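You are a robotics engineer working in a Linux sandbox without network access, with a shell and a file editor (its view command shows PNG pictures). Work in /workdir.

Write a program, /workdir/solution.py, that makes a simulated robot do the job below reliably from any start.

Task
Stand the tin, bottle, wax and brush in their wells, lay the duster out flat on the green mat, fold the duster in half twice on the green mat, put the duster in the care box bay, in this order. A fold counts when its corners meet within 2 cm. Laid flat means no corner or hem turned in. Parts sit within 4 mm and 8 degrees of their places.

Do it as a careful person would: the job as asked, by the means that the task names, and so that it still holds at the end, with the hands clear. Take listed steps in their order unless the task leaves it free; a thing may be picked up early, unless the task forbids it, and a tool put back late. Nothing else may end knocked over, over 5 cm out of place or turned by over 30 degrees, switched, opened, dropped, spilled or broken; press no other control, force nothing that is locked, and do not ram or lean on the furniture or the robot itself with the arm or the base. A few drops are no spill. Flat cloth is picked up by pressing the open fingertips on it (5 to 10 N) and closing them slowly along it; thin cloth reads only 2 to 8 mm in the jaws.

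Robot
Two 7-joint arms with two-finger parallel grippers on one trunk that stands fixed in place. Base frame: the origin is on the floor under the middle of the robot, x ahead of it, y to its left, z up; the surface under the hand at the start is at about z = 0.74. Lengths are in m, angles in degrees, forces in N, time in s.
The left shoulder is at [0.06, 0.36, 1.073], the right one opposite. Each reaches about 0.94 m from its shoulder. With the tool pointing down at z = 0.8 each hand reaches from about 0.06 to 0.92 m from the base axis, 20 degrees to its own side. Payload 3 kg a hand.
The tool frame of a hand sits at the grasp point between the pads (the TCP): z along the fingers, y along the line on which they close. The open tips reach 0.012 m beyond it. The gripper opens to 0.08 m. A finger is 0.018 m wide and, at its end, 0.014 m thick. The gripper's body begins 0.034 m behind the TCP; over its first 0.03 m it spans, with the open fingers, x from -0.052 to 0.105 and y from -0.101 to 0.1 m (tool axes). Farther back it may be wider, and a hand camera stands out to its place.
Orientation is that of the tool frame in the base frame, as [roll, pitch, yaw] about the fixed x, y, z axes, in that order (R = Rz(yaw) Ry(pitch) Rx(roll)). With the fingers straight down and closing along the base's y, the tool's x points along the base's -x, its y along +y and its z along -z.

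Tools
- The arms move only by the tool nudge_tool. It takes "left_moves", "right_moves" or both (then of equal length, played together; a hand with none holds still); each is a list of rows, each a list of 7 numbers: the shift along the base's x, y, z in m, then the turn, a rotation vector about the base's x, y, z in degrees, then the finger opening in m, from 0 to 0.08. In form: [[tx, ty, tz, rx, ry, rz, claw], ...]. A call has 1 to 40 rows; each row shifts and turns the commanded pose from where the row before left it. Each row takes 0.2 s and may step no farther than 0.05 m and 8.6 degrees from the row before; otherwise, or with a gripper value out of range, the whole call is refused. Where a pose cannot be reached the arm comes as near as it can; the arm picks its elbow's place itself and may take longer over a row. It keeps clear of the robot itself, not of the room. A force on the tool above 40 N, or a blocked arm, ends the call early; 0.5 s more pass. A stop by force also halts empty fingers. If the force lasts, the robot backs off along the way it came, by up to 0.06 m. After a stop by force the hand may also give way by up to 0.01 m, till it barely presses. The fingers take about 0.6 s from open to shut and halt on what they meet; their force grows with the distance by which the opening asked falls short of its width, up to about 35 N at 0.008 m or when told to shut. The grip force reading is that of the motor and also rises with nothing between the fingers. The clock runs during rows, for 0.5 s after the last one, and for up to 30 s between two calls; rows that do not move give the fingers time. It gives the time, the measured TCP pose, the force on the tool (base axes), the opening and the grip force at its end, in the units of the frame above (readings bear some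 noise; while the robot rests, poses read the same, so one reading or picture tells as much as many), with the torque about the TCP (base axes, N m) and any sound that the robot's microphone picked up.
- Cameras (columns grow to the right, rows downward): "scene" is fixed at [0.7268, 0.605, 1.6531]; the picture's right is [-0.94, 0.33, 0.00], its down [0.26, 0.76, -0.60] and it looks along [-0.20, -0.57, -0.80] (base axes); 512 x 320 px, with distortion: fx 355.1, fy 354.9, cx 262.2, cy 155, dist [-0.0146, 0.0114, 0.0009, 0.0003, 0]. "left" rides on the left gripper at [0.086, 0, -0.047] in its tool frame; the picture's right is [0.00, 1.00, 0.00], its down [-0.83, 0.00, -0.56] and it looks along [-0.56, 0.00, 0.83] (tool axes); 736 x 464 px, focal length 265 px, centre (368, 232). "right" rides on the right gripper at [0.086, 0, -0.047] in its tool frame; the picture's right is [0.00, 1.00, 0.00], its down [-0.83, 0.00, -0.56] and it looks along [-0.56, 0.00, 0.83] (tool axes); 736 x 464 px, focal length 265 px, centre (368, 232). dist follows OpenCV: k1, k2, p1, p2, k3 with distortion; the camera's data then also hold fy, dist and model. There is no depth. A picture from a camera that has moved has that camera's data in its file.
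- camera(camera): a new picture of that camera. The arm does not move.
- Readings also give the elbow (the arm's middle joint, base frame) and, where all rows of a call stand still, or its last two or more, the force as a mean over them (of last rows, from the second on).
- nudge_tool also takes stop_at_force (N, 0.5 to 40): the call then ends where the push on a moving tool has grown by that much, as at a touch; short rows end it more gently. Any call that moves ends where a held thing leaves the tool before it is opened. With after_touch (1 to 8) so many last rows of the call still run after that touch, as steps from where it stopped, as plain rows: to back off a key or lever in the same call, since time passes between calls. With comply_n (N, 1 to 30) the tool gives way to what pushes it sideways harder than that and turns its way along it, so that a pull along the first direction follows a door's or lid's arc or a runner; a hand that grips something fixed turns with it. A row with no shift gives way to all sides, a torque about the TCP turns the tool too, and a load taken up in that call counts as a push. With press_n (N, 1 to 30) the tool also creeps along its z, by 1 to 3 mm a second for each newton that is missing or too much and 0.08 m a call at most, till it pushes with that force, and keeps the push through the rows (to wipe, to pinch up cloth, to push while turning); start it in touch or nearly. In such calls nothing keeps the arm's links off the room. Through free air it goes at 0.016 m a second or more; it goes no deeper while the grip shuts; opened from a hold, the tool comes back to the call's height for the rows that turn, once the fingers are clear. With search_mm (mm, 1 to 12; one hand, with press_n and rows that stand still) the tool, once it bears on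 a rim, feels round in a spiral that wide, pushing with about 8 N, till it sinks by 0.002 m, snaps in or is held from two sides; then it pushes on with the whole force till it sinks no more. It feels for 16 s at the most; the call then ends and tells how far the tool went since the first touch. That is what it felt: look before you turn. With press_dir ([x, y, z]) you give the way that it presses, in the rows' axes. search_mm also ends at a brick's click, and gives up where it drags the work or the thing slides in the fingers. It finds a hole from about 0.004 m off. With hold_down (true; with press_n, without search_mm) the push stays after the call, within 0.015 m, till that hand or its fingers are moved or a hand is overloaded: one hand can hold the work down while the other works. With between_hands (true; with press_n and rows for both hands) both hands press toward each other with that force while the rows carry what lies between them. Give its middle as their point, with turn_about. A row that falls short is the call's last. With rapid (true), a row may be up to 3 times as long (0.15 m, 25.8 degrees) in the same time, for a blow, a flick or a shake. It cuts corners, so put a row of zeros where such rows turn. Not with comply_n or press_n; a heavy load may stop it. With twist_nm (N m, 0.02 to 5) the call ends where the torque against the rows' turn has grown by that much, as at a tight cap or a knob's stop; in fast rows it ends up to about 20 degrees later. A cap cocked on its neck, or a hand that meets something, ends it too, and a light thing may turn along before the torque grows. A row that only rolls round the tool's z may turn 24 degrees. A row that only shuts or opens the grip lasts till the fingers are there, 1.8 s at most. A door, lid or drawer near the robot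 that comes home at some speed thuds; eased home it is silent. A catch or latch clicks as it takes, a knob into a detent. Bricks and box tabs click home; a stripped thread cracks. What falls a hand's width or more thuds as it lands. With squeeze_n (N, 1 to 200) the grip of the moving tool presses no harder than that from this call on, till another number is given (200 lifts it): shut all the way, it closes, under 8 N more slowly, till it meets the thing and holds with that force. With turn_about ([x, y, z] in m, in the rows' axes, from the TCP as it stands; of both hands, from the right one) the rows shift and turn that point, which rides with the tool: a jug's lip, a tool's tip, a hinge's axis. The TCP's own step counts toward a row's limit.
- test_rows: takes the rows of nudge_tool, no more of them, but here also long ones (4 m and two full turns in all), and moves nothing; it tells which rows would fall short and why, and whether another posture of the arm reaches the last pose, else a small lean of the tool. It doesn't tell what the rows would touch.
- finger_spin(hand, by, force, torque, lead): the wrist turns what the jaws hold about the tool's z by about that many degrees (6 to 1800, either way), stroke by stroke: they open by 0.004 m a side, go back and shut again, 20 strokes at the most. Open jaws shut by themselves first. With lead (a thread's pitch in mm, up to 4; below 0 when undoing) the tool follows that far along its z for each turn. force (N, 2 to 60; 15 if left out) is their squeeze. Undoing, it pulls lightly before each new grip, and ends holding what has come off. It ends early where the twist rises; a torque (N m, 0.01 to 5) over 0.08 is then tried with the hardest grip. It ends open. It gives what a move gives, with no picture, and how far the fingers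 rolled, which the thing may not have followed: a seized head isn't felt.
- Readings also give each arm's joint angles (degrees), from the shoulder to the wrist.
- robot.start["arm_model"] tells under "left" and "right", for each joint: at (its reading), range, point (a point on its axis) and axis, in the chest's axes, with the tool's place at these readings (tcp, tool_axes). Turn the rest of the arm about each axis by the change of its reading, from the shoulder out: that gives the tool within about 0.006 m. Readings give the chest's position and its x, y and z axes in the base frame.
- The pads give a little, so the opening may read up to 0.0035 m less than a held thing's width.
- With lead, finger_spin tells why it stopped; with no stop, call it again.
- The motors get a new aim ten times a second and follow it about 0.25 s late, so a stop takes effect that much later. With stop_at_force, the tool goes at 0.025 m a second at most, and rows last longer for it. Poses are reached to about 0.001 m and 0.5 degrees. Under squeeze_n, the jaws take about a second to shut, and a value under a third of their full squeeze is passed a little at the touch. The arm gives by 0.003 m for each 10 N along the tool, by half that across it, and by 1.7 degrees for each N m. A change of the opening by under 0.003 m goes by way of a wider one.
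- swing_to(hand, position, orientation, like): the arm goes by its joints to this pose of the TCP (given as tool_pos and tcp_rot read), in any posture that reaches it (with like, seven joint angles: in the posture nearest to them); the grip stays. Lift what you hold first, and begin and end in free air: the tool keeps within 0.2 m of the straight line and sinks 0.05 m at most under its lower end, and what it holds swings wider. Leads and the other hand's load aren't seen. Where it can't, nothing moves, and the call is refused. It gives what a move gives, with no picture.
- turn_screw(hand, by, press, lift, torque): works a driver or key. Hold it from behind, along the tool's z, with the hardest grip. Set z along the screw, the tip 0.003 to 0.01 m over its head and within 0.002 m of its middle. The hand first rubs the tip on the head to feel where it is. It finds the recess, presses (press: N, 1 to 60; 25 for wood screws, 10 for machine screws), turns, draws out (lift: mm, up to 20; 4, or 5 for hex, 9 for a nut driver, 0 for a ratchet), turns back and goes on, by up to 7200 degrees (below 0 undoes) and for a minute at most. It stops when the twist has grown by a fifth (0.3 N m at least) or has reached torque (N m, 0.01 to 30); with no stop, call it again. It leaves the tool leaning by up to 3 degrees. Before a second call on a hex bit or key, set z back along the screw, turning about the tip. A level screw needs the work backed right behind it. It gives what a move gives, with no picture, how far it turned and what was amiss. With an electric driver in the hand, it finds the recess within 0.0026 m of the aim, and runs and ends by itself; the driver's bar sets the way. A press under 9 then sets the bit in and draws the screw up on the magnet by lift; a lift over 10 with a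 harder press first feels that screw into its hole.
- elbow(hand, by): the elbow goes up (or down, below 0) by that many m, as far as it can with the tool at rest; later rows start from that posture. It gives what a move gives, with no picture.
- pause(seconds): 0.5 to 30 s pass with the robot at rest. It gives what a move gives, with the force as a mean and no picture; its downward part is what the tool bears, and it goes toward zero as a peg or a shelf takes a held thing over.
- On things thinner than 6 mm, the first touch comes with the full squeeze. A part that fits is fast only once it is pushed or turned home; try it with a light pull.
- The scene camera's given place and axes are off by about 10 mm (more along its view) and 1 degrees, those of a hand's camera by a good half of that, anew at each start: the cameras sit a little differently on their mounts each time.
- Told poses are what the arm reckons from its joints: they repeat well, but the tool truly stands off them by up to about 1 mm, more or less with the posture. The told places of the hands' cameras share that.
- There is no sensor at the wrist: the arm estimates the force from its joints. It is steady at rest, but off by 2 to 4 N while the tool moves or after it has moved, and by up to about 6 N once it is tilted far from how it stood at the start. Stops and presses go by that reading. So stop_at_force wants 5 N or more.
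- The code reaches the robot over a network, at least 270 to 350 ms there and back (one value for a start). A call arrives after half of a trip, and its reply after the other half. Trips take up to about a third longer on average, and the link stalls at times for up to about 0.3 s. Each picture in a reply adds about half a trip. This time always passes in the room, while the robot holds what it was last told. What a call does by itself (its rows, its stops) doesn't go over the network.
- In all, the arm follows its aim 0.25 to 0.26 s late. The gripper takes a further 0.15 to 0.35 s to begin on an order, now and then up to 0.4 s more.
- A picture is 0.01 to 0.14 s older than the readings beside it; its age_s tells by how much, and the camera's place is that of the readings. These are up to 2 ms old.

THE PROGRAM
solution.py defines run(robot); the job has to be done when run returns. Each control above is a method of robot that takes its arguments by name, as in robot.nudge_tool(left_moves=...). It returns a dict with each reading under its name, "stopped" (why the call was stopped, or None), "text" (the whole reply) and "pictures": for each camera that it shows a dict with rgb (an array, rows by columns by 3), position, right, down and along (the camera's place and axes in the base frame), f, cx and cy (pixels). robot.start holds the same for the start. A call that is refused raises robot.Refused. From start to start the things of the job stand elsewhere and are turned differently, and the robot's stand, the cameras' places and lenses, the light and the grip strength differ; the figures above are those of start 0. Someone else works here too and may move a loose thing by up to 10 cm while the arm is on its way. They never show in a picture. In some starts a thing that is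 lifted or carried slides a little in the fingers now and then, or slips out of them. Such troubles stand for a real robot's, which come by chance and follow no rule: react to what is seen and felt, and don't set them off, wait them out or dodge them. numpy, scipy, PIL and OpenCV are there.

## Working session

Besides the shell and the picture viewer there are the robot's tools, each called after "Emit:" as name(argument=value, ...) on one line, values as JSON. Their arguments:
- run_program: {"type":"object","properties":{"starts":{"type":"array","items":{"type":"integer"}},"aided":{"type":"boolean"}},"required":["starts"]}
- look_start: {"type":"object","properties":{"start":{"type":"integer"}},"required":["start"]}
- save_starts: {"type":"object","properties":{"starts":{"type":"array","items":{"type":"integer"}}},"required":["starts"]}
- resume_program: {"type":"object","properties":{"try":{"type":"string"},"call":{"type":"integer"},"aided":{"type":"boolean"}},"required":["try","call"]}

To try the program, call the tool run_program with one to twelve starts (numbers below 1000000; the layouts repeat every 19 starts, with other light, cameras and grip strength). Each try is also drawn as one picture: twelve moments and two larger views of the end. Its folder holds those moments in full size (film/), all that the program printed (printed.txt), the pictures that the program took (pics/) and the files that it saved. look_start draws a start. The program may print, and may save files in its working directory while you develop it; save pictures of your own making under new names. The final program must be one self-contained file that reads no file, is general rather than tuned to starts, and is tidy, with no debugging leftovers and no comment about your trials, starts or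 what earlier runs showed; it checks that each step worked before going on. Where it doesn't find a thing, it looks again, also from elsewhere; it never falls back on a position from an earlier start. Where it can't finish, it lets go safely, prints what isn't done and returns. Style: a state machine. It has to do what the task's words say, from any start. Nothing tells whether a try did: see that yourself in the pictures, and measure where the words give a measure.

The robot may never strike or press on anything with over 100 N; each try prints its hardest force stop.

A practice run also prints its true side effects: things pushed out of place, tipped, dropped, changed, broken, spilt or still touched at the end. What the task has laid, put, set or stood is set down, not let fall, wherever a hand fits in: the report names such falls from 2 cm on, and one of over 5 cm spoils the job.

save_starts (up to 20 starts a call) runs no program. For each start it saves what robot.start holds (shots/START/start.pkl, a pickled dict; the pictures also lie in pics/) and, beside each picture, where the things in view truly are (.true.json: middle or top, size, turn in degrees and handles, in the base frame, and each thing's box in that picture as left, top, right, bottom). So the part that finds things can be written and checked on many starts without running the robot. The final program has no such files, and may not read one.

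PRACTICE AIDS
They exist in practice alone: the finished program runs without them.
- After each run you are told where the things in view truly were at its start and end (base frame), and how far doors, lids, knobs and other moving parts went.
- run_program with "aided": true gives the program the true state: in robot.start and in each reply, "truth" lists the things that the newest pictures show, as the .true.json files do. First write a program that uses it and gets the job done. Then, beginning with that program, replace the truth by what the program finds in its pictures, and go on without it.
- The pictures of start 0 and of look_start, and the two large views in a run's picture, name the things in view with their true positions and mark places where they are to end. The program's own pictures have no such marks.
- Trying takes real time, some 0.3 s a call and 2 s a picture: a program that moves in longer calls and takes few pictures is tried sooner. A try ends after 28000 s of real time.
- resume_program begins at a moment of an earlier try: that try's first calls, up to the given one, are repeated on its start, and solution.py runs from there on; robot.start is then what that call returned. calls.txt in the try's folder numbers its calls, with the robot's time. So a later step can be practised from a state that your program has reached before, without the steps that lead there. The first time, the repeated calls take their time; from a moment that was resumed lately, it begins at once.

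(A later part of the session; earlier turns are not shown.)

```bash
cd /workdir; sed -n 305,395p src/h_cloth.py; cat src/a_head.py src/b_arms.py
```

```text
        low = cloth.touching(hold)
        hand = max(HANDS, key=lambda h: spare_reach(h, Pose(low.p + shift, low.R)))
        arms.park(OTHER[hand])
        arms.move(*arms.overhead(**{hand: raised(low, 0.06)}), {hand + "_jaw": hold.bite.jaw})
        arms.move({hand: raised(low, 0.012)}, {hand: low, "step": 0.004}, step=0.02)
        arms.feel(still(hand, 4), {hand: low.p + shift}, step=0.006, press_n=5)
        arms.move({hand: raised(arms.aim[hand], 0.08)}, step=0.02)

    def tip_hold(self, p, outward, flip=1):
        """The hold whose jaws close across a tip of the duster; deeper where one has failed."""
        inset = TIP_BITE.inset + 0.012 * self.cloth.misses_at(p - TIP_BITE.inset * outward)
        return Hold(Pose(p - inset * outward, tool(bearing(-flip * outward))), TIP_BITE)

    def hem_hold(self, hand, p, outward, bite=HEM_BITE):
        """The hold whose jaws close across a hem; deeper where one has failed."""
        more = 0.008 * self.cloth.misses_at(p - bite.inset * outward)
        return edge_hold(p, outward, -90 * SIDE[hand], bite._replace(jaw=bite.jaw + more, inset=bite.inset + more))

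    def is_last_fold(self, *points):
        """Whether points lie along the line that the duster last hung from, doubled."""
        ends = self.cloth.last_held
        return ends is not None and self.cloth.outline.area < 0.8 * SQUARE ** 2 and (
            cdist(points, np.linspace(*ends, 20)).min(1).max() < 0.07)

    def hem_lifts(self):
        """Lifts by two points of a long stretch of hem that starts at a square corner.

        Where the duster lies in half, only the upper of its two hems is taken.
        """
        outline, best = self.cloth.outline, V.get('margin', 0.045)
        halved = outline.area < 0.6 * SQUARE ** 2 and outline.area > 0.85 * np.prod(outline.sides()[:2])
        bite = PEEL_BITE if halved else HEM_BITE
        for corner in filter(is_square, outline.corners()):
            for arm, run, side in zip(corner.arms, corner.runs, (1, -1)):
                along = unit(outline.nearest(corner.p + min(run, SQUARE) * arm) - corner.p)
                outward = -side * left_of(along)
                if run > SQUARE + 0.02 or self.is_last_fold(corner.p, corner.p + run * along):
                    continue
                for first, last in itertools.product({best, 0.016}, min(run, SQUARE) - np.arange(0.016, 0.12, 0.0145)):
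                    ends = [corner.p + first * along, outline.nearest(corner.p + last * along)]
                    if last - first > LEAST_SPAN and outline.depth(ends[1] - 0.036 * outward) > 0.003:
                        worth = (0.5 - abs(first - best) - abs(SQUARE - best - last) - 0.04 * outward[0]
                                 - 0.04 * sum(map(self.cloth.misses_at, ends)))
                        ends.sort(key=lambda p: -p[1])
                        lift = Lift(worth, {h: self.hem_hold(h, p, outward, bite) for h, p in zip(HANDS, ends)},
                                    True, np.sign(along[1]) * (SQUARE - first - last) / 2,
                                    SQUARE + 0.002 - bite.inset - bite.jaw / 2)
                        yield lift._replace(worth=worth - 2 * max(0, self.overreach(lift, *self.foot(lift))))

    def tip_lifts(self):
        """Lifts by two tips of the edge, the more like the ends of one hem the better."""
        outline = self.cloth.outline
        corners = list(filter(is_square, outline.corners()))
        for ends in itertools.combinations(outline.tips(), 2):
            ends = sorted(ends, key=lambda p: -p[1])
            along, span, holds = unit(ends[0] - ends[1]), norm(ends[0] - ends[1]), {}
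            if span < LEAST_SPAN + 0.02 or self.is_last_fold(*ends):
                continue
            worth = min(span, 0.25, 0.56 - span)
            for hand, p in zip(HANDS, ends):
                holds[hand] = self.tip_hold(p, unit(unit(outline.jut(p)) + SIDE[hand] * along))
                worth += 2 * norm(outline.jut(p)) - 0.03 * self.cloth.misses_at(p)
                for corner in corners:
                    k = int(np.argmin([SIDE[hand] * arm @ along for arm in corner.arms]))
                    arm = corner.arms[k]
                    if norm(corner.p - p) < 0.015 and outline.area > 0.33 * SQUARE ** 2 and -SIDE[hand] * arm @ along > 0.8:
                        holds[hand] = self.hem_hold(hand, corner.p + 0.016 * arm, (2 * k - 1) * left_of(arm))
                        worth += 0.03
            yield Lift(worth, holds, False, 0.0, HANGING)

    def overreach(self, lift, near, aside):
        """How far beyond its reach the left hand would end in laying the duster down from here."""
        span = norm(lift.holds["left"].pose.p - lift.holds["right"].pose.p)
        end = self.cloth.on_mat(near + lift.depth + 0.03 * lift.is_hem, aside + span / 2)
        return norm((end - shoulder("left"))[:2]) - 0.85

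    def foot(self, lift):
        """Where on the mat the lower end of the hanging duster is to come to rest."""
        near = np.clip(0.46 - self.cloth.bench.mat.p[0], 0.022 - MAT_HALF - 0.03 * (not lift.is_hem), 0.07 - MAT_HALF)
        aside = self.cloth.leftward() - lift.aside
        return np.array([max(near - 1.25 * max(0, self.overreach(lift, near, aside)), -0.035 - MAT_HALF), aside])

    def rise(self, lift, poses):
        """Way points that lift the duster from these poses until it hangs square to the mat."""
        left, right = (poses[h].p for h in HANDS)
        middle, heading, span = (left + right) / 2, bearing(left - right) - 90, norm(left - right) - 0.003
        start, ahead = self.cloth.on_mat(*self.foot(lift) - [0.06, 0]), bearing(self.cloth.bench.mat.R[:, 0])
        return [{h: Pose(p, poses[h].R) for h, (p, _) in abreast(middle, 0.82, heading, span).items()}] + [
            abreast(middle + s * (start - middle), min(TABLE_Z + HANGING + 0.055, 0.87 + 0.45 * s),
                    heading + s * (ahead - heading), span) for s in (0.35, 0.6, 0.8, 1)]

import copy
import itertools
from collections import namedtuple

import cv2
import numpy as np
from scipy import ndimage
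from scipy.spatial import ConvexHull, cKDTree
from scipy.spatial.distance import cdist
from scipy.spatial.transform import Rotation

HANDS = ("left", "right")
SIDE = {"left": 1, "right": -1}
OTHER = {"left": "right", "right": "left"}
TABLE_Z = 0.74
UP = np.array([0.0, 0.0, 1.0])


class Setback(Exception):
    """A step did not work; the state machine looks again and goes on from what it sees."""


# ------------------------------------------------------------------ geometry

Pose = namedtuple("Pose", "p R")
DOWN = np.diag([-1.0, 1.0, -1.0])


def turn(vector):
    """Rotation matrix of a rotation vector in degrees."""
    return Rotation.from_rotvec(np.asarray(vector, float), degrees=True).as_matrix()


def turn_of(R):
    return Rotation.from_matrix(R).as_rotvec(degrees=True)


def compass(angle):
    return np.array([np.cos(np.radians(angle)), np.sin(np.radians(angle)), 0.0])


def bearing(v):
    return float(np.degrees(np.arctan2(v[1], v[0])))


def wrap(angle, period=360.0):
    return (angle + period / 2) % period - period / 2


def norm(v):
    return float(np.linalg.norm(v))


def unit(v):
    return np.asarray(v, float) / max(norm(v), 1e-9)


def at_height(p, z):
    return np.array([p[0], p[1], z])


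def placed(pose, points):
    """Points given in the frame of a pose, in the base frame."""
    return pose.p + np.asarray(points) @ pose.R.T


def chain(a, b):
    """Pose b, given in the frame of pose a, in the base frame."""
    return Pose(placed(a, b.p), a.R @ b.R)


def inverse(pose):
    return Pose(-pose.p @ pose.R, pose.R.T)


def level_pose(x, y, yaw, z=TABLE_Z):
    return Pose(np.array([x, y, z]), turn(yaw * UP))


def tool(yaw, lean=0.0, heading=None):
    """Tool turned by yaw from straight down, its fingers then swung by lean towards heading.

    At yaw 0 the jaws close along y and the camera is on the robot's side.  With the heading
    left out, a positive lean lowers the camera and a negative one raises it.
    """
    heading = yaw if heading is None else heading
    return turn(lean * compass(heading - 90)) @ turn(yaw * UP) @ DOWN


def tilt_and_yaw(R):
    axis = np.cross(-UP, R[:, 2])
    tilt = unit(axis) * np.degrees(np.arctan2(norm(axis), -R[2, 2]))
    return tilt, bearing(-(turn(-tilt) @ R)[:, 0])


# ------------------------------------------------------------------ arms

UPPER_ARM, FOREARM, WRIST_OFFSET, WRIST_TO_TCP = 0.3266, 0.3928, 0.088, 0.207


def shoulder(hand):
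    return np.array([0.06, 0.36 * SIDE[hand], 1.073])


def wrist_of(hand, pose):
    """The wrist centre: on a ring round the tool's axis, on the side of the shoulder."""
    z = pose.R[:, 2]
    ring = pose.p - WRIST_TO_TCP * z
    home = shoulder(hand) - ring
    return ring + WRIST_OFFSET * unit(home - (home @ z) * z)


def spare_reach(hand, pose):
    return UPPER_ARM + FOREARM - norm(wrist_of(hand, pose) - shoulder(hand))


def unwound_yaw(hand, pose):
    """Tilt and yaw of a pose, the yaw on the branch that the last joint can reach."""
    tilt, yaw = tilt_and_yaw(pose.R)
    middle = bearing(pose.p - shoulder(hand)) - 45 * SIDE[hand]
    return tilt, middle + wrap(yaw - middle)


def blend(hand, a, b, shares):
    (tilt_a, yaw_a), (tilt_b, yaw_b) = unwound_yaw(hand, a), unwound_yaw(hand, b)
    return [Pose(a.p + s * (b.p - a.p),
                 turn(tilt_a + s * (tilt_b - tilt_a)) @ tool(yaw_a + s * (yaw_b - yaw_a)))
            for s in shares]


def swept_angle(hand, a, b):
    poses = blend(hand, a, b, np.linspace(0, 1, 9))
    return 8 * max(norm(turn_of(v.R @ u.R.T)) for u, v in zip(poses, poses[1:]))


def elbow_of(hand, wrist):
    """The elbow when it stands straight above the line from the shoulder to the wrist."""
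    line = wrist - shoulder(hand)
    along = np.clip((norm(line) ** 2 + UPPER_ARM ** 2 - FOREARM ** 2) / (2 * norm(line)),
                    -UPPER_ARM, UPPER_ARM)
    lift = unit(np.cross(np.cross(line, UP), line)) * np.sqrt(UPPER_ARM ** 2 - along ** 2)
    return shoulder(hand) + along * unit(line) + lift


def within_reach(hand, pose, spare=0.002):
    roll = unwound_yaw(hand, pose)[1] - bearing(pose.p - shoulder(hand)) + 45 * SIDE[hand]
    return spare < spare_reach(hand, pose) < 0.5 and abs(roll) < 155


def raised(pose, by):
    return Pose(pose.p + by * UP, pose.R)


def still(hand, rows=2):
    """A way point that lets the arm settle."""
    return {hand: None, "rows": rows}


PARK = {h: Pose(np.array([0.4, 0.58 * SIDE[h], 1.02]), tool(-45 * SIDE[h])) for h in HANDS}
PARK_JOINTS = [-33, -21, 0, 149, 0, 53, -78]
CLEAR_Z = 0.9


class Arms:
    """Turns way points into rows, and keeps the newest readings and the commanded poses."""

    def __init__(self, robot):
        self.robot = robot
        self.reading = robot.start
        self.aim = {h: self.pose(h) for h in HANDS}
        self.jaw = {h: float(np.clip(self.width(h), 0, 0.08)) for h in HANDS}

    def pose(self, hand):
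        R = Rotation.from_euler("xyz", self.reading[hand + "_tcp_rot"], degrees=True).as_matrix()
        return Pose(np.array(self.reading[hand + "_tool_pos"], float), R)

    def width(self, hand):
        return self.reading[hand + "_width"]

    def _rows(self, way, step, degrees):
        hands = [h for h in HANDS if any(h in point or h + "_jaw" in point for point in way)]
        aim, jaw, rows = dict(self.aim), dict(self.jaw), {h + "_moves": [] for h in hands}
        for point in way:
            goal = {h: aim[h] if point.get(h) is None else point[h] for h in hands}
            goal = {h: g if isinstance(g, Pose) else Pose(np.array(g, float), aim[h].R)
                    for h, g in goal.items()}
            count = max(max(norm(goal[h].p - aim[h].p) / point.get("step", step),
                            swept_angle(h, aim[h], goal[h]) / degrees) for h in hands)
            count = max(int(np.ceil(count - 1e-6)), point.get("rows", 1))
            for h in hands:
                jaw[h] = float(np.clip(point.get(h + "_jaw", jaw[h]), 0, 0.08))
                poses = blend(h, aim[h], goal[h], np.linspace(0, 1, count + 1))
                rows[h + "_moves"] += [
                    [*map(float, v.p - u.p), *map(float, turn_of(v.R @ u.R.T)), jaw[h]]
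                    for u, v in zip(poses, poses[1:])]
                aim[h] = goal[h]
        return rows, {h: aim[h] for h in hands}, jaw

    def feel(self, *way, step=0.049, **options):
        """Go through the way points; gives why the move was stopped, or None.

        A way point maps "left" and "right" to a pose or a position, "left_jaw" and
        "right_jaw" to an opening, and may set its own "step" and least number of "rows".
        """
        rows, aim, self.jaw = self._rows(way, step, 8.3)
        for first in range(0, max(map(len, rows.values())), 40):
            part = {name: moves[first:first + 40] for name, moves in rows.items()}
            self.reading = self.robot.nudge_tool(**part, **options)
            if self.reading["stopped"]:
                break
        for h in HANDS if self.reading["stopped"] else aim:
            now = self.pose(h)
            as_asked = not self.reading["stopped"] and "press_n" not in options and (
                norm(now.p - aim[h].p) < 0.003 and norm(turn_of(now.R @ aim[h].R.T)) < 1.5)
            self.aim[h] = aim[h] if as_asked else now
        return self.reading["stopped"]

    def move(self, *way, **options):
        """Like feel, for a move that has to arrive."""
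        goals = self._rows(way, 1, 180)[1]
        stopped = self.feel(*way, **options)
        if stopped:
            raise Setback(stopped)
        for hand, goal in goals.items():
            if norm(self.pose(hand).p - goal.p) > 0.012:
                raise Setback(f"the {hand} arm fell short")

    def can_follow(self, *way):
        rows = self._rows([{h: point[h] for h in HANDS if h in point} for point in way], 0.3, 45)[0]
        return "short" not in self.robot.test_rows(**rows)["text"]

    def overhead(self, **goals):
        """Way points that take hands to their goals over the top of everything on the table."""
        def lifted(poses):
            return {h: raised(poses[h], max(0.0, CLEAR_Z - poses[h].p[2])) for h in goals}

        return [lifted(self.aim), lifted(goals), goals]

    def park(self, *hands):
        """Move hands out of the way, and untwist their arms there."""
        away = {h: PARK[h] for h in hands if norm(self.aim[h].p - PARK[h].p) > 0.02}
        if away:
            self.feel(*self.overhead(**away))
        for hand in hands:
            joints = np.array(self.reading[hand + "_joint angles"])
            if abs(joints - PARK_JOINTS).max() > 30:
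                angles = Rotation.from_matrix(PARK[hand].R).as_euler("xyz", degrees=True)
                self.reading = self.robot.swing_to(
                    hand=hand, position=PARK[hand].p.tolist(), orientation=angles.tolist(),
                    like=PARK_JOINTS)
                self.aim[hand] = self.pose(hand)
```

```bash
cd /workdir; cat src/f_outline.py; cat src/g_seat.py
```

```text
# ------------------------------------------------------------------ the duster's outline

SQUARE = 0.298
# `arms` point from the corner along its two edges, `runs` tell how far these go on straight.
Corner = namedtuple("Corner", "p angle arms runs blunt")


def left_of(v):
    return np.cross(UP, v)


def crossing(a, u, b, v):
    """Where the level line through a along u meets the one through b along v."""
    return a + u * ((b - a) @ left_of(v)) / (u @ left_of(v))


class Outline:
    """The edge of the duster as a camera sees it on the table: points, anticlockwise."""

    GAP = 0.0015

    def __init__(self, view, middle, half):
        chart = Chart(middle, half, 0.001)
        blue, seen = chart.draw(view, view.blueness())
        contours = cv2.findContours(np.uint8((blue > 0) & seen), cv2.RETR_EXTERNAL,
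                                    cv2.CHAIN_APPROX_NONE)[0]
        contour = max(contours, key=cv2.contourArea, default=None)
        self.area = 0 if contour is None else cv2.contourArea(contour) * chart.cell ** 2
        if self.area < 0.0004:
            raise Setback("the duster is not in sight")
        pixels = contour[::-1 if cv2.contourArea(contour, True) > 0 else 1, 0]
        cut = ~ndimage.binary_erosion(seen, iterations=3)[pixels[:, 1], pixels[:, 0]]
        ring = ndimage.gaussian_filter1d(chart.place(pixels), 1.2, axis=0, mode="wrap")
        length = np.r_[0, np.cumsum(np.linalg.norm(np.diff(ring, axis=0), axis=1))]
        at = np.arange(0, length[-1], self.GAP)
        self.points = np.stack([np.interp(at, length, c) for c in ring.T], 1)
        self.true = np.interp(at, length, cut) == 0
        self.whole, self.eye = self.true.all(), view.eye.p
        moments = cv2.moments(contour)
        self.middle = chart.place(np.array([moments["m10"], moments["m01"]]) / moments["m00"])

    def corners(self):
        """The places where the edge turns outwards by more than 50 degrees, in their order."""
        ahead, behind = (np.roll(self.points, k, 0) - self.points for k in (-14, 14))
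        angles = np.degrees(np.arctan2(np.cross(ahead, behind)[:, 2], (ahead * behind).sum(1))) % 360
        angles = angles + 1e-6 * np.arange(len(angles))
        tips = (angles == ndimage.minimum_filter1d(angles, 25, mode="wrap")) & (angles < 130)
        return [self._corner(k) for k in np.nonzero(tips & self.true)[0]]

    def _corner(self, k):
        tip, lines = self.points[k], []
        for way in (1, -1):
            arm = self.points[(k + way * np.arange(5, 215)) % len(self.points)]
            for end in range(12, len(arm)):
                chord = arm[end] - arm[0]
                if abs((arm[:end] - arm[0]) @ left_of(unit(chord))).max() > 0.003 + 0.015 * norm(chord):
                    break
            start = arm[:min(40, max(12, end - 5))]
            along = np.linalg.svd(start - start.mean(0), full_matrices=False)[2][0]
            along *= np.sign(along @ (arm[11] - arm[0]))
            lines.append((start.mean(0), along, norm(arm[end] - tip)))
        (a, u, _), (b, v, _) = lines
        angle = (bearing(v) - bearing(u)) % 360
        p = crossing(a, u, b, v) if 60 < angle < 120 else tip
        return Corner(p, angle, (u, v), (lines[0][2], lines[1][2]), norm(p - tip))

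    def tips(self):
        """The points of the edge that stand out farthest in some direction."""
        hull = cv2.approxPolyDP(cv2.convexHull(np.float32(self.points[:, :2])), 0.008, True)[:, 0]
        return [self.nearest(at_height(p, self.middle[2])) for p in hull]

    def depth(self, p):
        """How far inside the edge a point lies."""
        return cv2.pointPolygonTest(np.float32(self.points[:, :2] * 1000), tuple(1000 * p[:2]), True) / 1000

    def nearest(self, p):
        return self.points[np.argmin(np.linalg.norm(self.points - p, axis=1))]

    def jut(self, tip):
        """From the mean of the edge round a tip to the tip: the longer, the sharper it is."""
        k = np.argmin(np.linalg.norm(self.points - tip, axis=1))
        return self.points[k] - self.points[np.arange(k - 30, k + 31) % len(self.points)].mean(0)

    def quadrangle(self):
        """Corners of four lines that are fitted to the edge, anticlockwise from near left."""
        ring = np.c_[cv2.boxPoints(cv2.minAreaRect(np.float32(self.points[:, :2]))), self.points[:4, 2]]
        ring = ring[np.argsort([(bearing(p - ring.mean(0)) - 90) % 360 for p in ring])]
        sides = []
        for a, b in zip(ring, np.roll(ring, -1, 0)):
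            along, across = unit(b - a), left_of(unit(b - a))
            s, t = (self.points - a) @ along, (self.points - a) @ across
            own = (abs(s - norm(b - a) / 2) < norm(b - a) / 2 - 0.015) & (t < 0.03)
            slope, offset = np.polyfit(s[own], t[own], 1) if own.sum() > 10 else (0, 0)
            sides.append((a + offset * across, unit(along + slope * across)))
        return np.array([crossing(*sides[k - 1], *sides[k]) for k in range(4)])

    def sides(self):
        """The lengths of the quadrangle's near, right, far and left sides."""
        ring = self.quadrangle()
        return np.linalg.norm(ring - np.roll(ring, -1, 0), axis=1)

    def shift_to(self, other, spot, shift=np.zeros(3), radius=0.045):
        """How far the edge near a spot has to move to lie on that of another outline."""
        near = self.points[np.linalg.norm((self.points - spot)[:, :2], axis=1) < radius]
        edge = other.points[other.true]
        if len(near) == 0 or len(edge) == 0:
            return shift, np.inf
        tree = cKDTree(edge)
        for _ in range(30):
            distance, nearest = tree.query(near + shift)
            weights = 1 / (1 + (distance / max(2 * np.median(distance), 0.002)) ** 2) ** 2
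            shift = shift + np.average(edge[nearest] - near - shift, 0, weights)
        return at_height(shift, 0), np.median(distance)

    def correction(self, close, spot):
        """How far the edge near a spot is from where this outline has it, told by a closer one.

        An edge that stands up from the table shows in different places from the two cameras.
        """
        if norm((self.nearest(spot) - spot)[:2]) > 0.04:
            return np.zeros(3)
        shift, misfit = self.shift_to(close, spot)
        slant, close_slant = (at_height(spot - o.eye, 0) / (o.eye - spot)[2] for o in (self, close))
        apart = close_slant - slant
        height = np.clip(shift @ apart / (apart @ apart + 0.02), 0, 0.03)
        log('correction', shift * 1000, misfit * 1000, height * 1000)  # DEV
        if misfit > 0.008 or norm(shift - height * apart) > 0.022:
            raise Setback("the duster is not where it was")
        return shift - height * close_slant


def is_square(corner, slack=12):
    return abs(corner.angle - 90) < slack and min(corner.runs) > 0.035 and corner.blunt < 0.008


# ------------------------------------------------------------------ looking round

SEEN, SEATED = 0.27, 0.15
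WELL_DEPTH = INSERT_Z - FLOOR_Z
SUNK = {name: part.sunk(WELL_DEPTH) for name, part in PARTS.items()}
STANDING, LEVEL = [0.002, 0.002, 0.001, 0.2, 0.2, 0.4], [0.002, 0.002, 1e-5, 0.001, 0.001, 0.4]
ASIDE = [(0, 0, 0), (0.06, 0.08, -0.03), (0.02, -0.1, 0), (0, 0.12, 0.02), (0.08, -0.05, -0.05)]


class Bench:
    """What the cameras have told of the things on the table."""

    def __init__(self, robot, arms):
        self.robot, self.arms = robot, arms
        self.errors = {h: np.zeros(6) for h in HANDS}
        self.casts = dict.fromkeys(HANDS)
        self.mat = self.box = None
        self.parts, self.seated = {}, set()
        self.duster = cKDTree([(0, 0)])

    def picture(self, hand):
        picture = self.robot.camera(camera=hand)["pictures"][hand]
        pickle.dump((self.errors, self.casts, self.mat and tuple(self.mat), self.box and tuple(self.box)), open('cal.dev', 'wb'))  # DEV
        return View(picture, self.arms.width(hand), self.errors[hand], self.casts[hand])

    def look(self, hand, pose):
        """A picture from an empty hand at this pose, or as near to it as the arm comes."""
        self.arms.park(OTHER[hand])
        way = self.arms.overhead(**{hand: pose})
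        stopped = self.arms.feel(way[0], {**way[1], hand + "_jaw": 0.08}, way[2], still(hand))
        if stopped:
            raise Setback(stopped)
        return self.picture(hand)

    def survey(self, attempt):
        """Find the mat and the box, and by their lines how the cameras sit on the hands."""
        aside = np.array(ASIDE[attempt % len(ASIDE)])
        if attempt == 0:
            pictures = self.robot.start["pictures"]
        else:
            self.arms.park(*HANDS)
            pictures = {c: self.robot.camera(camera=c)["pictures"][c] for c in (*HANDS, "scene")}
        views = {h: [View(pictures[h], self.arms.width(h))] for h in HANDS}
        score, mat = find_mat([View(pictures["scene"]), *views["left"], *views["right"]])
        spot = aside + (mat.p if score > 0.4 else BENCH_MIDDLE)
        for offset, *angles in (((-0.03, 0.12, 0), 90, 25, 0.36), ((-0.09, 0, 0), 180, 0, 0.4)):
            views["right"].append(self.look("right", eye_pose(spot + offset, *angles)))
        score, box = find_box(views["left"] + views["right"])
        spot = aside + (box.p if score > 0.3 else BENCH_MIDDLE + [0, 0.2, 0])
        for offset, *angles in (((-0.1, -0.08, 0), -90, 25, 0.34), ((-0.14, -0.03, 0), 180, 0, 0.38)):
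            views["left"].append(self.look("left", eye_pose(spot + offset, *angles)))
        both = views["left"] + views["right"]
        (mat_score, mat), (box_score, box) = find_mat(both), find_box(both)
        if mat_score < 0.5 or box_score < 0.3:
            raise Setback("the mat or the box is not in sight")
        mat, box, errors, share = calibrate(views, mat, box)
        log('survey', mat_score, box_score, share, mat.p, box.p, bearing(box.R[:, 0]))  # DEV
        if share < 0.55:
            raise Setback("the outlines of the mat and the box are not clear")
        self.mat, self.box, self.errors = mat, box, errors
        self.casts = {h: views[h][-1].cast for h in HANDS}
        views = {h: [view.corrected(errors[h]) for view in views[h]] for h in HANDS}
        self.note_parts(views["left"][1:] + views["right"][2:])

    def overview(self, attempt):
        """Look over the table from above, and bring the places of the things up to date."""
        spot = self.box.p + [-0.13, -0.08, 0] + ASIDE[attempt % len(ASIDE)]
        view = self.look("left", eye_pose(spot, 180, 0, 0.42))
        box, share = fit_box([view], self.box, LEVEL, (4, 2))
        log('overview', share, (box.p - self.box.p) * 1000)  # DEV
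        if share < 0.4:
            self.survey(attempt + 1)
        else:
            self.move_box(level_pose(*box.p[:2], bearing(box.R[:, 0])))
            self.note_parts([view])

    def move_box(self, box):
        self.box = box
        self.parts.update({name: well_pose(box, name) for name in self.seated})

    def note_parts(self, views):
        chart = Chart(at_height(self.mat.p, TABLE_Z + 0.015), 0.36, 0.005)
        self.duster = cKDTree(np.vstack([
            chart.points[chart.merge(views, lambda v: v.blueness()) > 0.03][:, :2], (0, 0)]))
        for name, part in PARTS.items():
            in_well = self.in_well(name, views)
            if name in self.seated and in_well > SEATED:
                continue
            pose, sure = self.parts.pop(name, None), 0
            if pose is not None and name not in self.seated:
                pose, sure = part.fit(views, pose, SLIDING, (4, 2))
            if sure < part.sure:
                pose, sure = find_part(part, views, self.box, (self.mat.p + self.box.p) / 2, 0.48)
            log('noted', name, sure, off_truth(self.robot, part, pose))  # DEV
            self.seated.discard(name)
            if in_well > max(SEATED, sure - 0.1):
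                self.parts[name] = well_pose(self.box, name)
                self.seated.add(name)
            elif sure > SEEN:
                self.parts[name] = pose

    def in_well(self, name, views):
        """How sure it is that the part stands in its well."""
        well = well_pose(self.box, name)
        pose, sure = SUNK[name].fit(views, well, SLIDING / 4, (4, 2))
        log('seated?', name, sure, (pose.p - well.p) * 1000, off_truth(self.robot, PARTS[name], well))  # DEV
        return sure if norm(pose.p - well.p) < 0.004 else 0.0


# ------------------------------------------------------------------ standing a part in its well

class Seating:
    """Takes one part to its well, or first to the bay where no single grip will do."""

    def __init__(self, bench, part):
        self.bench, self.arms, self.part = bench, bench.arms, part
        self.transfer = self.planner = self.held = None
        self.to_well = True

    def plan(self):
        bench, part, before = self.bench, self.part, self.transfer
        self.planner, pose = Planner(bench.box, bench.parts, bench.duster), bench.parts[part.name]
        for righting in (None, 180, 70, 0):
            self.to_well = righting is None
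            transfers = (self.planner.to_well(part, pose) if self.to_well
                         else self.planner.to_bay(part, pose, righting))
            if before:
                transfers.sort(key=lambda t: t.cost + (t.hand != before.hand)
                               + norm(turn_of(t.pick.R @ before.pick.R.T)) / 60)
            for transfer in transfers[:12]:
                route = self.planner.route(part, transfer, transfer.place)
                if route and (righting != 180 or self.planner.to_well(part, transfer.goal)):
                    self.arms.park(OTHER[transfer.hand])
                    way = [*self.arms.overhead(**{transfer.hand: transfer.pick}),
                           *[{transfer.hand: pose} for pose in route]]
                    if self.arms.can_follow(*way):
                        self.transfer = transfer
                        log('plan', part.name, self.to_well, transfer.hand, transfer.cost, [(unwound_yaw(transfer.hand, p)[1], norm(tilt_and_yaw(p.R)[0])) for p in (transfer.pick, transfer.place)])  # DEV
                        return
        raise Setback(f"no grip is open on the {part.name}")

    def pick(self):
        """Look at the part from just above until it stays where it is, and grip it."""
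        bench, arms, part = self.bench, self.arms, self.part
        self.plan()
        for _ in range(5):
            expected, before = bench.parts[part.name], self.transfer
            view = bench.look(before.hand, raised(before.pick, 0.07))
            pose, sure = find_part(part, [view], bench.box, expected.p, 0.15)
            log('close', part.name, sure, off_truth(bench.robot, part, pose))  # DEV
            if sure < SEEN:
                raise Setback(f"the {part.name} is not where it was")
            bench.parts[part.name] = pose
            self.plan()
            if self.transfer.hand == before.hand and norm(self.transfer.pick.p - before.pick.p) < 0.015:
                break
        hand, pick, width = self.transfer.hand, self.transfer.pick, self.transfer.width
        arms.move({hand: raised(pick, 0.06), hand + "_jaw": width + 0.014}, still(hand))
        if arms.feel({hand: pick}, step=0.01, stop_at_force=9):
            raise Setback(f"the hand met something over the {part.name}")
        arms.move({hand + "_jaw": 0}, still(hand))
        self.held = chain(inverse(self.transfer.place), self.transfer.goal)
        if not -0.006 < arms.width(hand) - width < 0.004:
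            raise Setback(f"the {part.name} is not squarely in the jaws")

    def carry(self):
        hand = self.transfer.hand
        route = self.planner.route(self.part, self.transfer, self.transfer.place)
        if route is None:
            raise Setback(f"no way is open for the {self.part.name}")
        self.arms.move(*[{hand: pose} for pose in route[:-1]], still(hand), step=0.03)

    def sight(self):
        """The tool pose that stands the part at its goal, from one picture of the part and the box."""
        bench, part, hand = self.bench, self.part, self.transfer.hand
        if self.arms.width(hand) < self.transfer.width / 2:
            raise Setback(f"the {part.name} has slipped out of the jaws")
        view, now = bench.picture(hand), self.arms.pose(hand)
        x, y, z = now.R.T
        slides = np.array([[*0.003 * x, 0, 0, 0], [*0.003 * z, 0, 0, 0], [0, 0, 0, *4 * y],
                           [*0.0007 * y, 0, 0, 0], [0, 0, 0, *0.5 * x], [0, 0, 0, *0.5 * z]])
        pose, sure = max((part.fit([view], chain(now, self.held), slides, reaches, 0.45)
                          for reaches in ((5, 3, 2), (16, 10, 5, 3, 2))), key=lambda fit: fit[1])
        for name in (*bench.seated, part.name):
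            view.hide(placed(pose if name == part.name else bench.parts[name], PARTS[name].corners))
        box, share = fit_box([view], bench.box, STANDING, (8, 5, 3, 2))
        log('sight', part.name, sure, off_truth(bench.robot, part, pose), 'slid', (pose.p - chain(now, self.held).p) * 1000, turn_of(pose.R @ chain(now, self.held).R.T), 'box', share, (well_pose(box, part.name).p - well_pose(bench.box, part.name).p) * 1000)  # DEV
        if sure > SEEN:
            self.held = chain(inverse(now), pose)
        if share < 0.35:
            raise Setback("the box is not where it was")
        goal = chain(box, chain(inverse(self.planner.box), self.transfer.goal))
        bench.move_box(level_pose(*box.p[:2], bearing(box.R[:, 0])))
        return chain(Pose(goal.p, self.transfer.goal.R), inverse(self.held))

    def set_down(self):
        arms, hand = self.arms, self.transfer.hand
        place = self.sight()
        for attempt in range(4):
            arms.move({hand: Pose(at_height(place.p, arms.aim[hand].p[2]), place.R)},
                      {hand: raised(place, WELL_DEPTH + 0.007)}, still(hand), step=0.02)
            place = self.sight()
            lowest = self.planner.release_pose(place, self.transfer.width)
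            arms.move({hand: raised(place, WELL_DEPTH + 0.004)}, still(hand))
            arms.feel({hand: lowest}, step=0.003, stop_at_force=7)
            log('inserted', (arms.pose(hand).p - place.p) * 1000, (lowest.p - place.p) * 1000)  # DEV
            if self.to_well and arms.pose(hand).p[2] > place.p[2] + 0.008:
                arms.feel(still(hand), press_n=8, search_mm=5, press_dir=[0, 0, -1])
                log('searched', (arms.pose(hand).p - place.p) * 1000, arms.reading['text'][:300])  # DEV
            if not self.to_well or arms.pose(hand).p[2] < place.p[2] + 0.008:
                break
            arms.move({hand: raised(arms.aim[hand], 0.008)})
        else:
            raise Setback(f"the {self.part.name} does not go into its well")
        self.let_go()
        self.bench.parts[self.part.name] = self.transfer.goal
        if self.to_well:
            if self.bench.in_well(self.part.name, [self.bench.picture(hand)]) < SEATED:
                raise Setback(f"the {self.part.name} does not sit in its well")
            self.bench.seated.add(self.part.name)

    def let_go(self):
        arms, hand = self.arms, self.transfer.hand
        arms.move({hand + "_jaw": max(self.transfer.width, arms.width(hand)) + RELEASE_GAP}, still(hand))
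        self.held = None
        arms.move({hand: raised(arms.aim[hand], 0.03), "step": 0.01},
                  {hand: raised(arms.aim[hand], 0.07)}, still(hand))

    def put_back(self):
        """Set a part that is still in the jaws down where it was picked up."""
        if self.held is None:
            return
        arms, hand, pick = self.arms, self.transfer.hand, self.transfer.pick
        if arms.width(hand) > 0.005 and norm(arms.aim[hand].p - pick.p) > 0.01:
            above = arms.overhead(**{hand: raised(pick, 0.025)})
            arms.feel(*above, step=0.03)
            arms.feel({hand: pick}, step=0.005, stop_at_force=7)
        self.let_go()
```

```bash
cd /workdir; sed -n 268,312p src/h_cloth.py; cat show.sh st.py sh1.py; ./show.sh '045_*' 'ACT|SETB|taut' 44
```

```text
                if holds:
                    return lift._replace(holds=holds)

    def step(self):
        cloth, outline = self.cloth, self.cloth.outline
        self.arms.park("left")
        lift = self.choose()
        if lift:
            log('ACT', 'hem' if lift.is_hem else 'tip', *[h.pose.p[:2] for h in lift.holds.values()], round(lift.worth, 3))  # DEV
            return self.lay_by_two(lift)
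        tips = sorted(outline.tips(), key=lambda p: 0.1 * cloth.misses_at(p) - norm(p - outline.middle))
        for hand, p, flip in itertools.product(("right", "left"), tips, (1, -1)):
            holds = cloth.workable({hand: self.tip_hold(p, unit(outline.jut(p)), flip)})
            if holds:
                log('ACT drag', p[:2])  # DEV
                cloth.pinch(holds)
                return cloth.draw_out()
        raise Setback("the duster is out of reach")

    def unfold(self):
        """Pinch up the top layer of the twice folded duster by its loose corner, and draw it out."""
        cloth = self.cloth
        _, corner, _, closed = cloth.outline.quadrangle()
        hold = Hold(Pose(corner + 0.055 * unit(closed - corner), tool(0)), PEEL_BITE._replace(layers=4))
        holds = cloth.workable({"right": hold}) or cloth.workable({"left": hold})
        if holds:
            cloth.pinch(holds)
            cloth.draw_out()

    def slide(self):
        """Draw the flat duster into place on the mat, by fingertips near its leading edge."""
        cloth, arms, outline = self.cloth, self.arms, self.cloth.outline
        near = np.clip(0.46 - cloth.bench.mat.p[0], 0.022 - MAT_HALF, 0.07 - MAT_HALF)
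        shift = at_height(cloth.on_mat(near + SQUARE / 2, min(0.02, cloth.leftward())) - outline.middle, 0)
        lead = next(p for p in outline.middle + np.arange(0.2, -0.1, -0.005)[:, None] * unit(shift)
                    if outline.depth(p) > 0.03)
        hold = Hold(Pose(lead, tool(wrap(bearing(shift), 180))), Bite(0.04, 0, 1, 0))
        low = cloth.touching(hold)
        hand = max(HANDS, key=lambda h: spare_reach(h, Pose(low.p + shift, low.R)))
        arms.park(OTHER[hand])
        arms.move(*arms.overhead(**{hand: raised(low, 0.06)}), {hand + "_jaw": hold.bite.jaw})
        arms.move({hand: raised(low, 0.012)}, {hand: low, "step": 0.004}, step=0.02)
        arms.feel(still(hand, 4), {hand: low.p + shift}, step=0.006, press_n=5)
        arms.move({hand: raised(arms.aim[hand], 0.08)}, step=0.02)

#!/bin/bash
# show.sh run-glob : the log lines that are not robot calls (plus stopped calls)
for d in $(ls -d runs/$1 | sort -V); do echo "== $d"; grep -v '^#[0-9]* pic' $d/log.txt | grep -E -v '^#.*(\] +|\} )$' | sed -E 's/([0-9]\.[0-9]{3})[0-9]+/\1/g; s/, /,/g' | grep -E "${2:-.}" | cut -c1-${3:-200}; done
# stow analysis: corner spread (3D / xy) through the stages after fold 2
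import sys,glob,re,numpy as np
for d in sorted(sum((glob.glob('runs/'+g) for g in sys.argv[1].split(',')),[]),key=lambda d:(d[:8],int(d.split('start')[1]))):
    L=open(d+'/log.txt').read().split('\n'); out=''; on=False; last=None
    def sp(x):
        c=np.array(eval(re.search(r'\[\[.*\]\]',x)[0]))*1e3; D=c[:,None]-c
        return '%d/%d'%(np.linalg.norm(D,axis=2).max(),np.linalg.norm(D[...,:2],axis=2).max())
    for l in L:
        if 'TRUE' in l: last=l
        if l.startswith('ACT fold2'): on=True; out+='\n   '+re.search(r'pairs.*',last)[0] if 'pairs' in last else '\n   ?'; out+=' '+l[4:]
        elif l.startswith('ACT') and on:
            if l.split()[1] in ('stow','crimp'): out+=' | '+l[4:]
            else: on=False
        elif on and l.startswith('pinched'): out+=' w'+re.sub(r'(\.\d)\d+',r'\1',l.split('[')[1].split(']')[0])
        elif on and l.startswith('SETB'): out+=' SETB'
        elif on and l.startswith('sides 2'): out+=' => '+sp(last)
    if out: print(d[5:],L[0][8:] if len(sys.argv)>2 else '',out)
import glob,re,sys,numpy as np
for d in sorted(sum([glob.glob('runs/'+g) for g in sys.argv[1].split(',')],[])):
    L=open(d+'/log.txt').read().split('\n')
    for i in [k for k,l in enumerate(L) if l.startswith('ACT fold1')]:
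        T=lambda l:np.array(eval(re.search(r'\[\[.*\]\]',l)[0]))*1e3
        c0=T([l for l in L[:i] if 'TRUE' in l][-1]); m=c0.mean(0)
        o=[int(np.argmax((c0-m)[:,:2]@v)) for v in ((-1,1),(1,1),(-1,-1),(1,-1))]; c0=c0[o]
        S=[T(l)[o] for l in L[i:] if 'TRUE' in l][:4]
        if len(S)<4: continue
        ax=((c0[0]+c0[1])-(c0[2]+c0[3]))[:2]; ax/=np.linalg.norm(ax)
        f=lambda c:[round(float((c[0]-c[1])[:2]@ax)),round(float((c[2]-c[3])[:2]@ax))]
        g=lambda c:[int(c[0,1]-c[1,1]),int(c[2,1]-c[3,1])]
        side=lambda c:[round(np.linalg.norm(c[a]-c[b])) for a,b in ((0,2),(1,3),(0,1),(2,3))]
        print(d[5:],'yaw',round(np.degrees(np.arctan2(-ax[0],ax[1]))),'flat',f(c0),'pinched',f(S[0]),'hang',g(S[1]),'laid',g(S[3]),'near,far,l,r',side(c0),'z',(c0[:,2]-740).astype(int).tolist(),'hang w',side(S[1])[:2])
== runs/045_start27
ACT tip [0.539,-0.096] [0.603,-0.247] 0.263
SETBACK the fingers did not take up the clot
ACT drag [0.503,-0.070]
ACT tip [0.489,-0.042] [0.623,-0.222] 0.303
taut 0.279 True [-1.3,-2.8,-0.2] [0.0,3.9,-0
ACT hem [0.491,-0.119] [0.510,-0.322] 0.536
ACT fold1
ACT fold2
ACT unfold
== runs/045_start30
ACT tip [0.689,-0.089] [0.783,-0.299] 0.309
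taut 0.309 True [-0.1,-4.0,-0.3] [-1.7,2.4,-
ACT hem [0.557,-0.171] [0.655,-0.359] 0.531
ACT fold1
ACT fold2
ACT crimp
ACT stow
== runs/045_start34
ACT tip [0.615,-0.106] [0.762,-0.244] 0.308
SETBACK the fingers did not take up the clot
ACT tip [0.606,-0.120] [0.695,-0.293] 0.282
taut 0.317 True [-2.1,-3.7,-0.2] [0.6,4.4,0.
ACT hem [0.738,-0.046] [0.594,-0.199] 0.527
ACT hem [0.515,-0.016] [0.493,-0.227] 0.535
ACT fold1
ACT fold2
SETBACK stopped in row 7 (right hand): the f
ACT fold2
SETBACK the fingers did not take up the clot
ACT fold2
ACT unfold
== runs/045_start36
ACT tip [0.674,-0.085] [0.726,-0.247] 0.268
taut 0.337 True [-0.6,-6.6,-0.6] [-0.9,6.1,0
ACT hem [0.696,-0.058] [0.539,-0.167] 0.449
ACT tip [0.746,-0.016] [0.524,-0.214] 0.354
taut 0.380 False [-0.2,-3.9,-0.8] [-0.5,3.8,
ACT tip [0.526,-0.154] [0.657,-0.360] 0.302
taut 0.248 True [0.5,-2.6,-0.4] [0.3,2.2,1.4
ACT hem [0.497,0.002] [0.510,-0.201] 0.537
ACT fold1
ACT fold2
ACT crimp
ACT stow
== runs/045_start53
ACT tip [0.613,-0.107] [0.760,-0.245] 0.308
SETBACK the fingers did not take up the clot
ACT tip [0.601,-0.120] [0.696,-0.294] 0.281
taut 0.244 True [-0.2,-3.2,0.2] [0.6,3.9,-1.
ACT tip [0.619,-0.096] [0.758,-0.291] 0.337
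taut 0.265 True [-0.2,-4.0,0.4] [-0.2,3.2,-1
ACT tip [0.583,-0.126] [0.764,-0.287] 0.305
taut 0.310 True [0.5,-3.2,-0.6] [1.8,2.1,0.2
ACT tip [0.602,-0.181] [0.729,-0.342] 0.304
taut 0.268 True [0.6,-3.8,-1.0] [0.6,4.5,0.3
== runs/045_start55
ACT tip [0.674,-0.087] [0.729,-0.247] 0.267
taut 0.370 True [1.4,-0.5,0.9] [-1.3,-0.4,-0
SETBACK the duster has slipped out of the ja
ACT tip [0.495,0.089] [0.689,0.022] 0.349
taut 0.233 True [2.2,-2.5,-0.2] [-0.1,2.0,-0
ACT hem [0.520,-0.044] [0.598,-0.237] 0.536
ACT hem [0.765,0.016] [0.581,-0.032] 0.492
ACT fold1
ACT fold2
ACT crimp
ACT stow
== runs/045_start64
ACT tip [0.656,-0.107] [0.824,-0.226] 0.314
SETBACK the fingers did not take up the clot
ACT drag [0.619,-0.105]
ACT tip [0.535,-0.251] [0.581,-0.458] 0.302
taut 0.227 True [0.3,-2.7,-1.6] [0.3,2.1,-0.
ACT tip [0.756,-0.065] [0.544,-0.261] 0.321
SETBACK the fingers did not take up the clot
ACT tip [0.542,-0.258] [0.730,-0.300] 0.281
taut 0.253 True [-0.6,-2.6,-0.2] [1.3,2.0,-2
ACT hem [0.513,-0.076] [0.504,-0.289] 0.536
ACT slide
ACT fold1
ACT fold2
ACT crimp
ACT stow
== runs/045_start65
ACT tip [0.538,-0.096] [0.603,-0.247] 0.263
SETBACK the fingers did not take up the clot
ACT drag [0.511,-0.068]
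ACT tip [0.525,-0.051] [0.588,-0.305] 0.323
taut 0.335 True [-1.3,-2.8,-0.1] [-0.8,4.9,1
ACT hem [0.507,-0.186] [0.577,-0.383] 0.536
ACT fold1
ACT fold2
SETBACK the fingers did not take up the clot
ACT fold2
ACT crimp
ACT stow
== runs/045_start66
ACT drag [0.682,-0.204]
ACT tip [0.557,-0.234] [0.565,-0.510] 0.321
taut 0.291 True [0.6,-4.2,-0.9] [0.8,4.1,-1.
ACT hem [0.580,-0.101] [0.526,-0.285] 0.495
ACT hem [0.462,-0.162] [0.460,-0.371] 0.533
ACT tip [0.468,0.048] [0.733,-0.115] 0.31
SETBACK the duster is not in sight
ACT hem [0.73,-0.115] [0.732,-0.351] 0.392
ACT tip [0.469,0.050] [0.750,-0.121] 0.283
SETBACK the duster is not in sight
ACT tip [0.479,0.039] [0.750,-0.129] 0.23
SETBACK the duster is not in sight
ACT tip [0.485,0.025] [0.748,-0.137] 0.17
SETBACK the duster is not in sight
== runs/045_start68
ACT tip [0.689,-0.086] [0.781,-0.296] 0.308
taut 0.310 True [0.8,-2.6,-2.1] [-0.2,5.3,0.
ACT hem [0.547,-0.165] [0.644,-0.347] 0.534
ACT fold1
ACT fold2
ACT crimp
ACT stow
== runs/045_start84
ACT tip [0.537,-0.096] [0.601,-0.247] 0.262
SETBACK the fingers did not take up the clot
ACT drag [0.517,-0.062]
ACT tip [0.599,-0.205] [0.551,-0.403] 0.33
SETBACK the fingers did not take up the clot
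ACT tip [0.496,-0.183] [0.550,-0.398] 0.293
taut 0.246 True [0.7,-3.2,-0.8] [-0.6,5.8,0.
ACT hem [0.601,-0.135] [0.719,-0.266] 0.498
ACT tip [0.743,-0.049] [0.777,-0.269] 0.343
taut 0.243 True [0.3,-3.1,0.1] [0.4,4.5,0.3]
ACT hem [0.454,-0.054] [0.478,-0.233] 0.455
== runs/045_start103
ACT tip [0.538,-0.097] [0.603,-0.248] 0.263
SETBACK the fingers did not take up the clot
ACT drag [0.511,-0.089]
ACT tip [0.534,-0.117] [0.519,-0.368] 0.334
taut 0.294 True [-1.1,-6.0,-1.5] [1.9,3.4,-0
ACT tip [0.574,-0.235] [0.715,-0.354] 0.302
taut 0.248 True [-0.3,-3.8,-1.3] [2.3,1.1,-2
ACT tip [0.730,-0.05] [0.522,-0.169] 0.372
taut 0.252 True [-2.4,-3.1,-1.0] [0.8,1.9,-1
ACT hem [0.491,-0.105] [0.47,-0.277] 0.447
ACT hem [0.463,-0.088] [0.47,-0.296] 0.54
```

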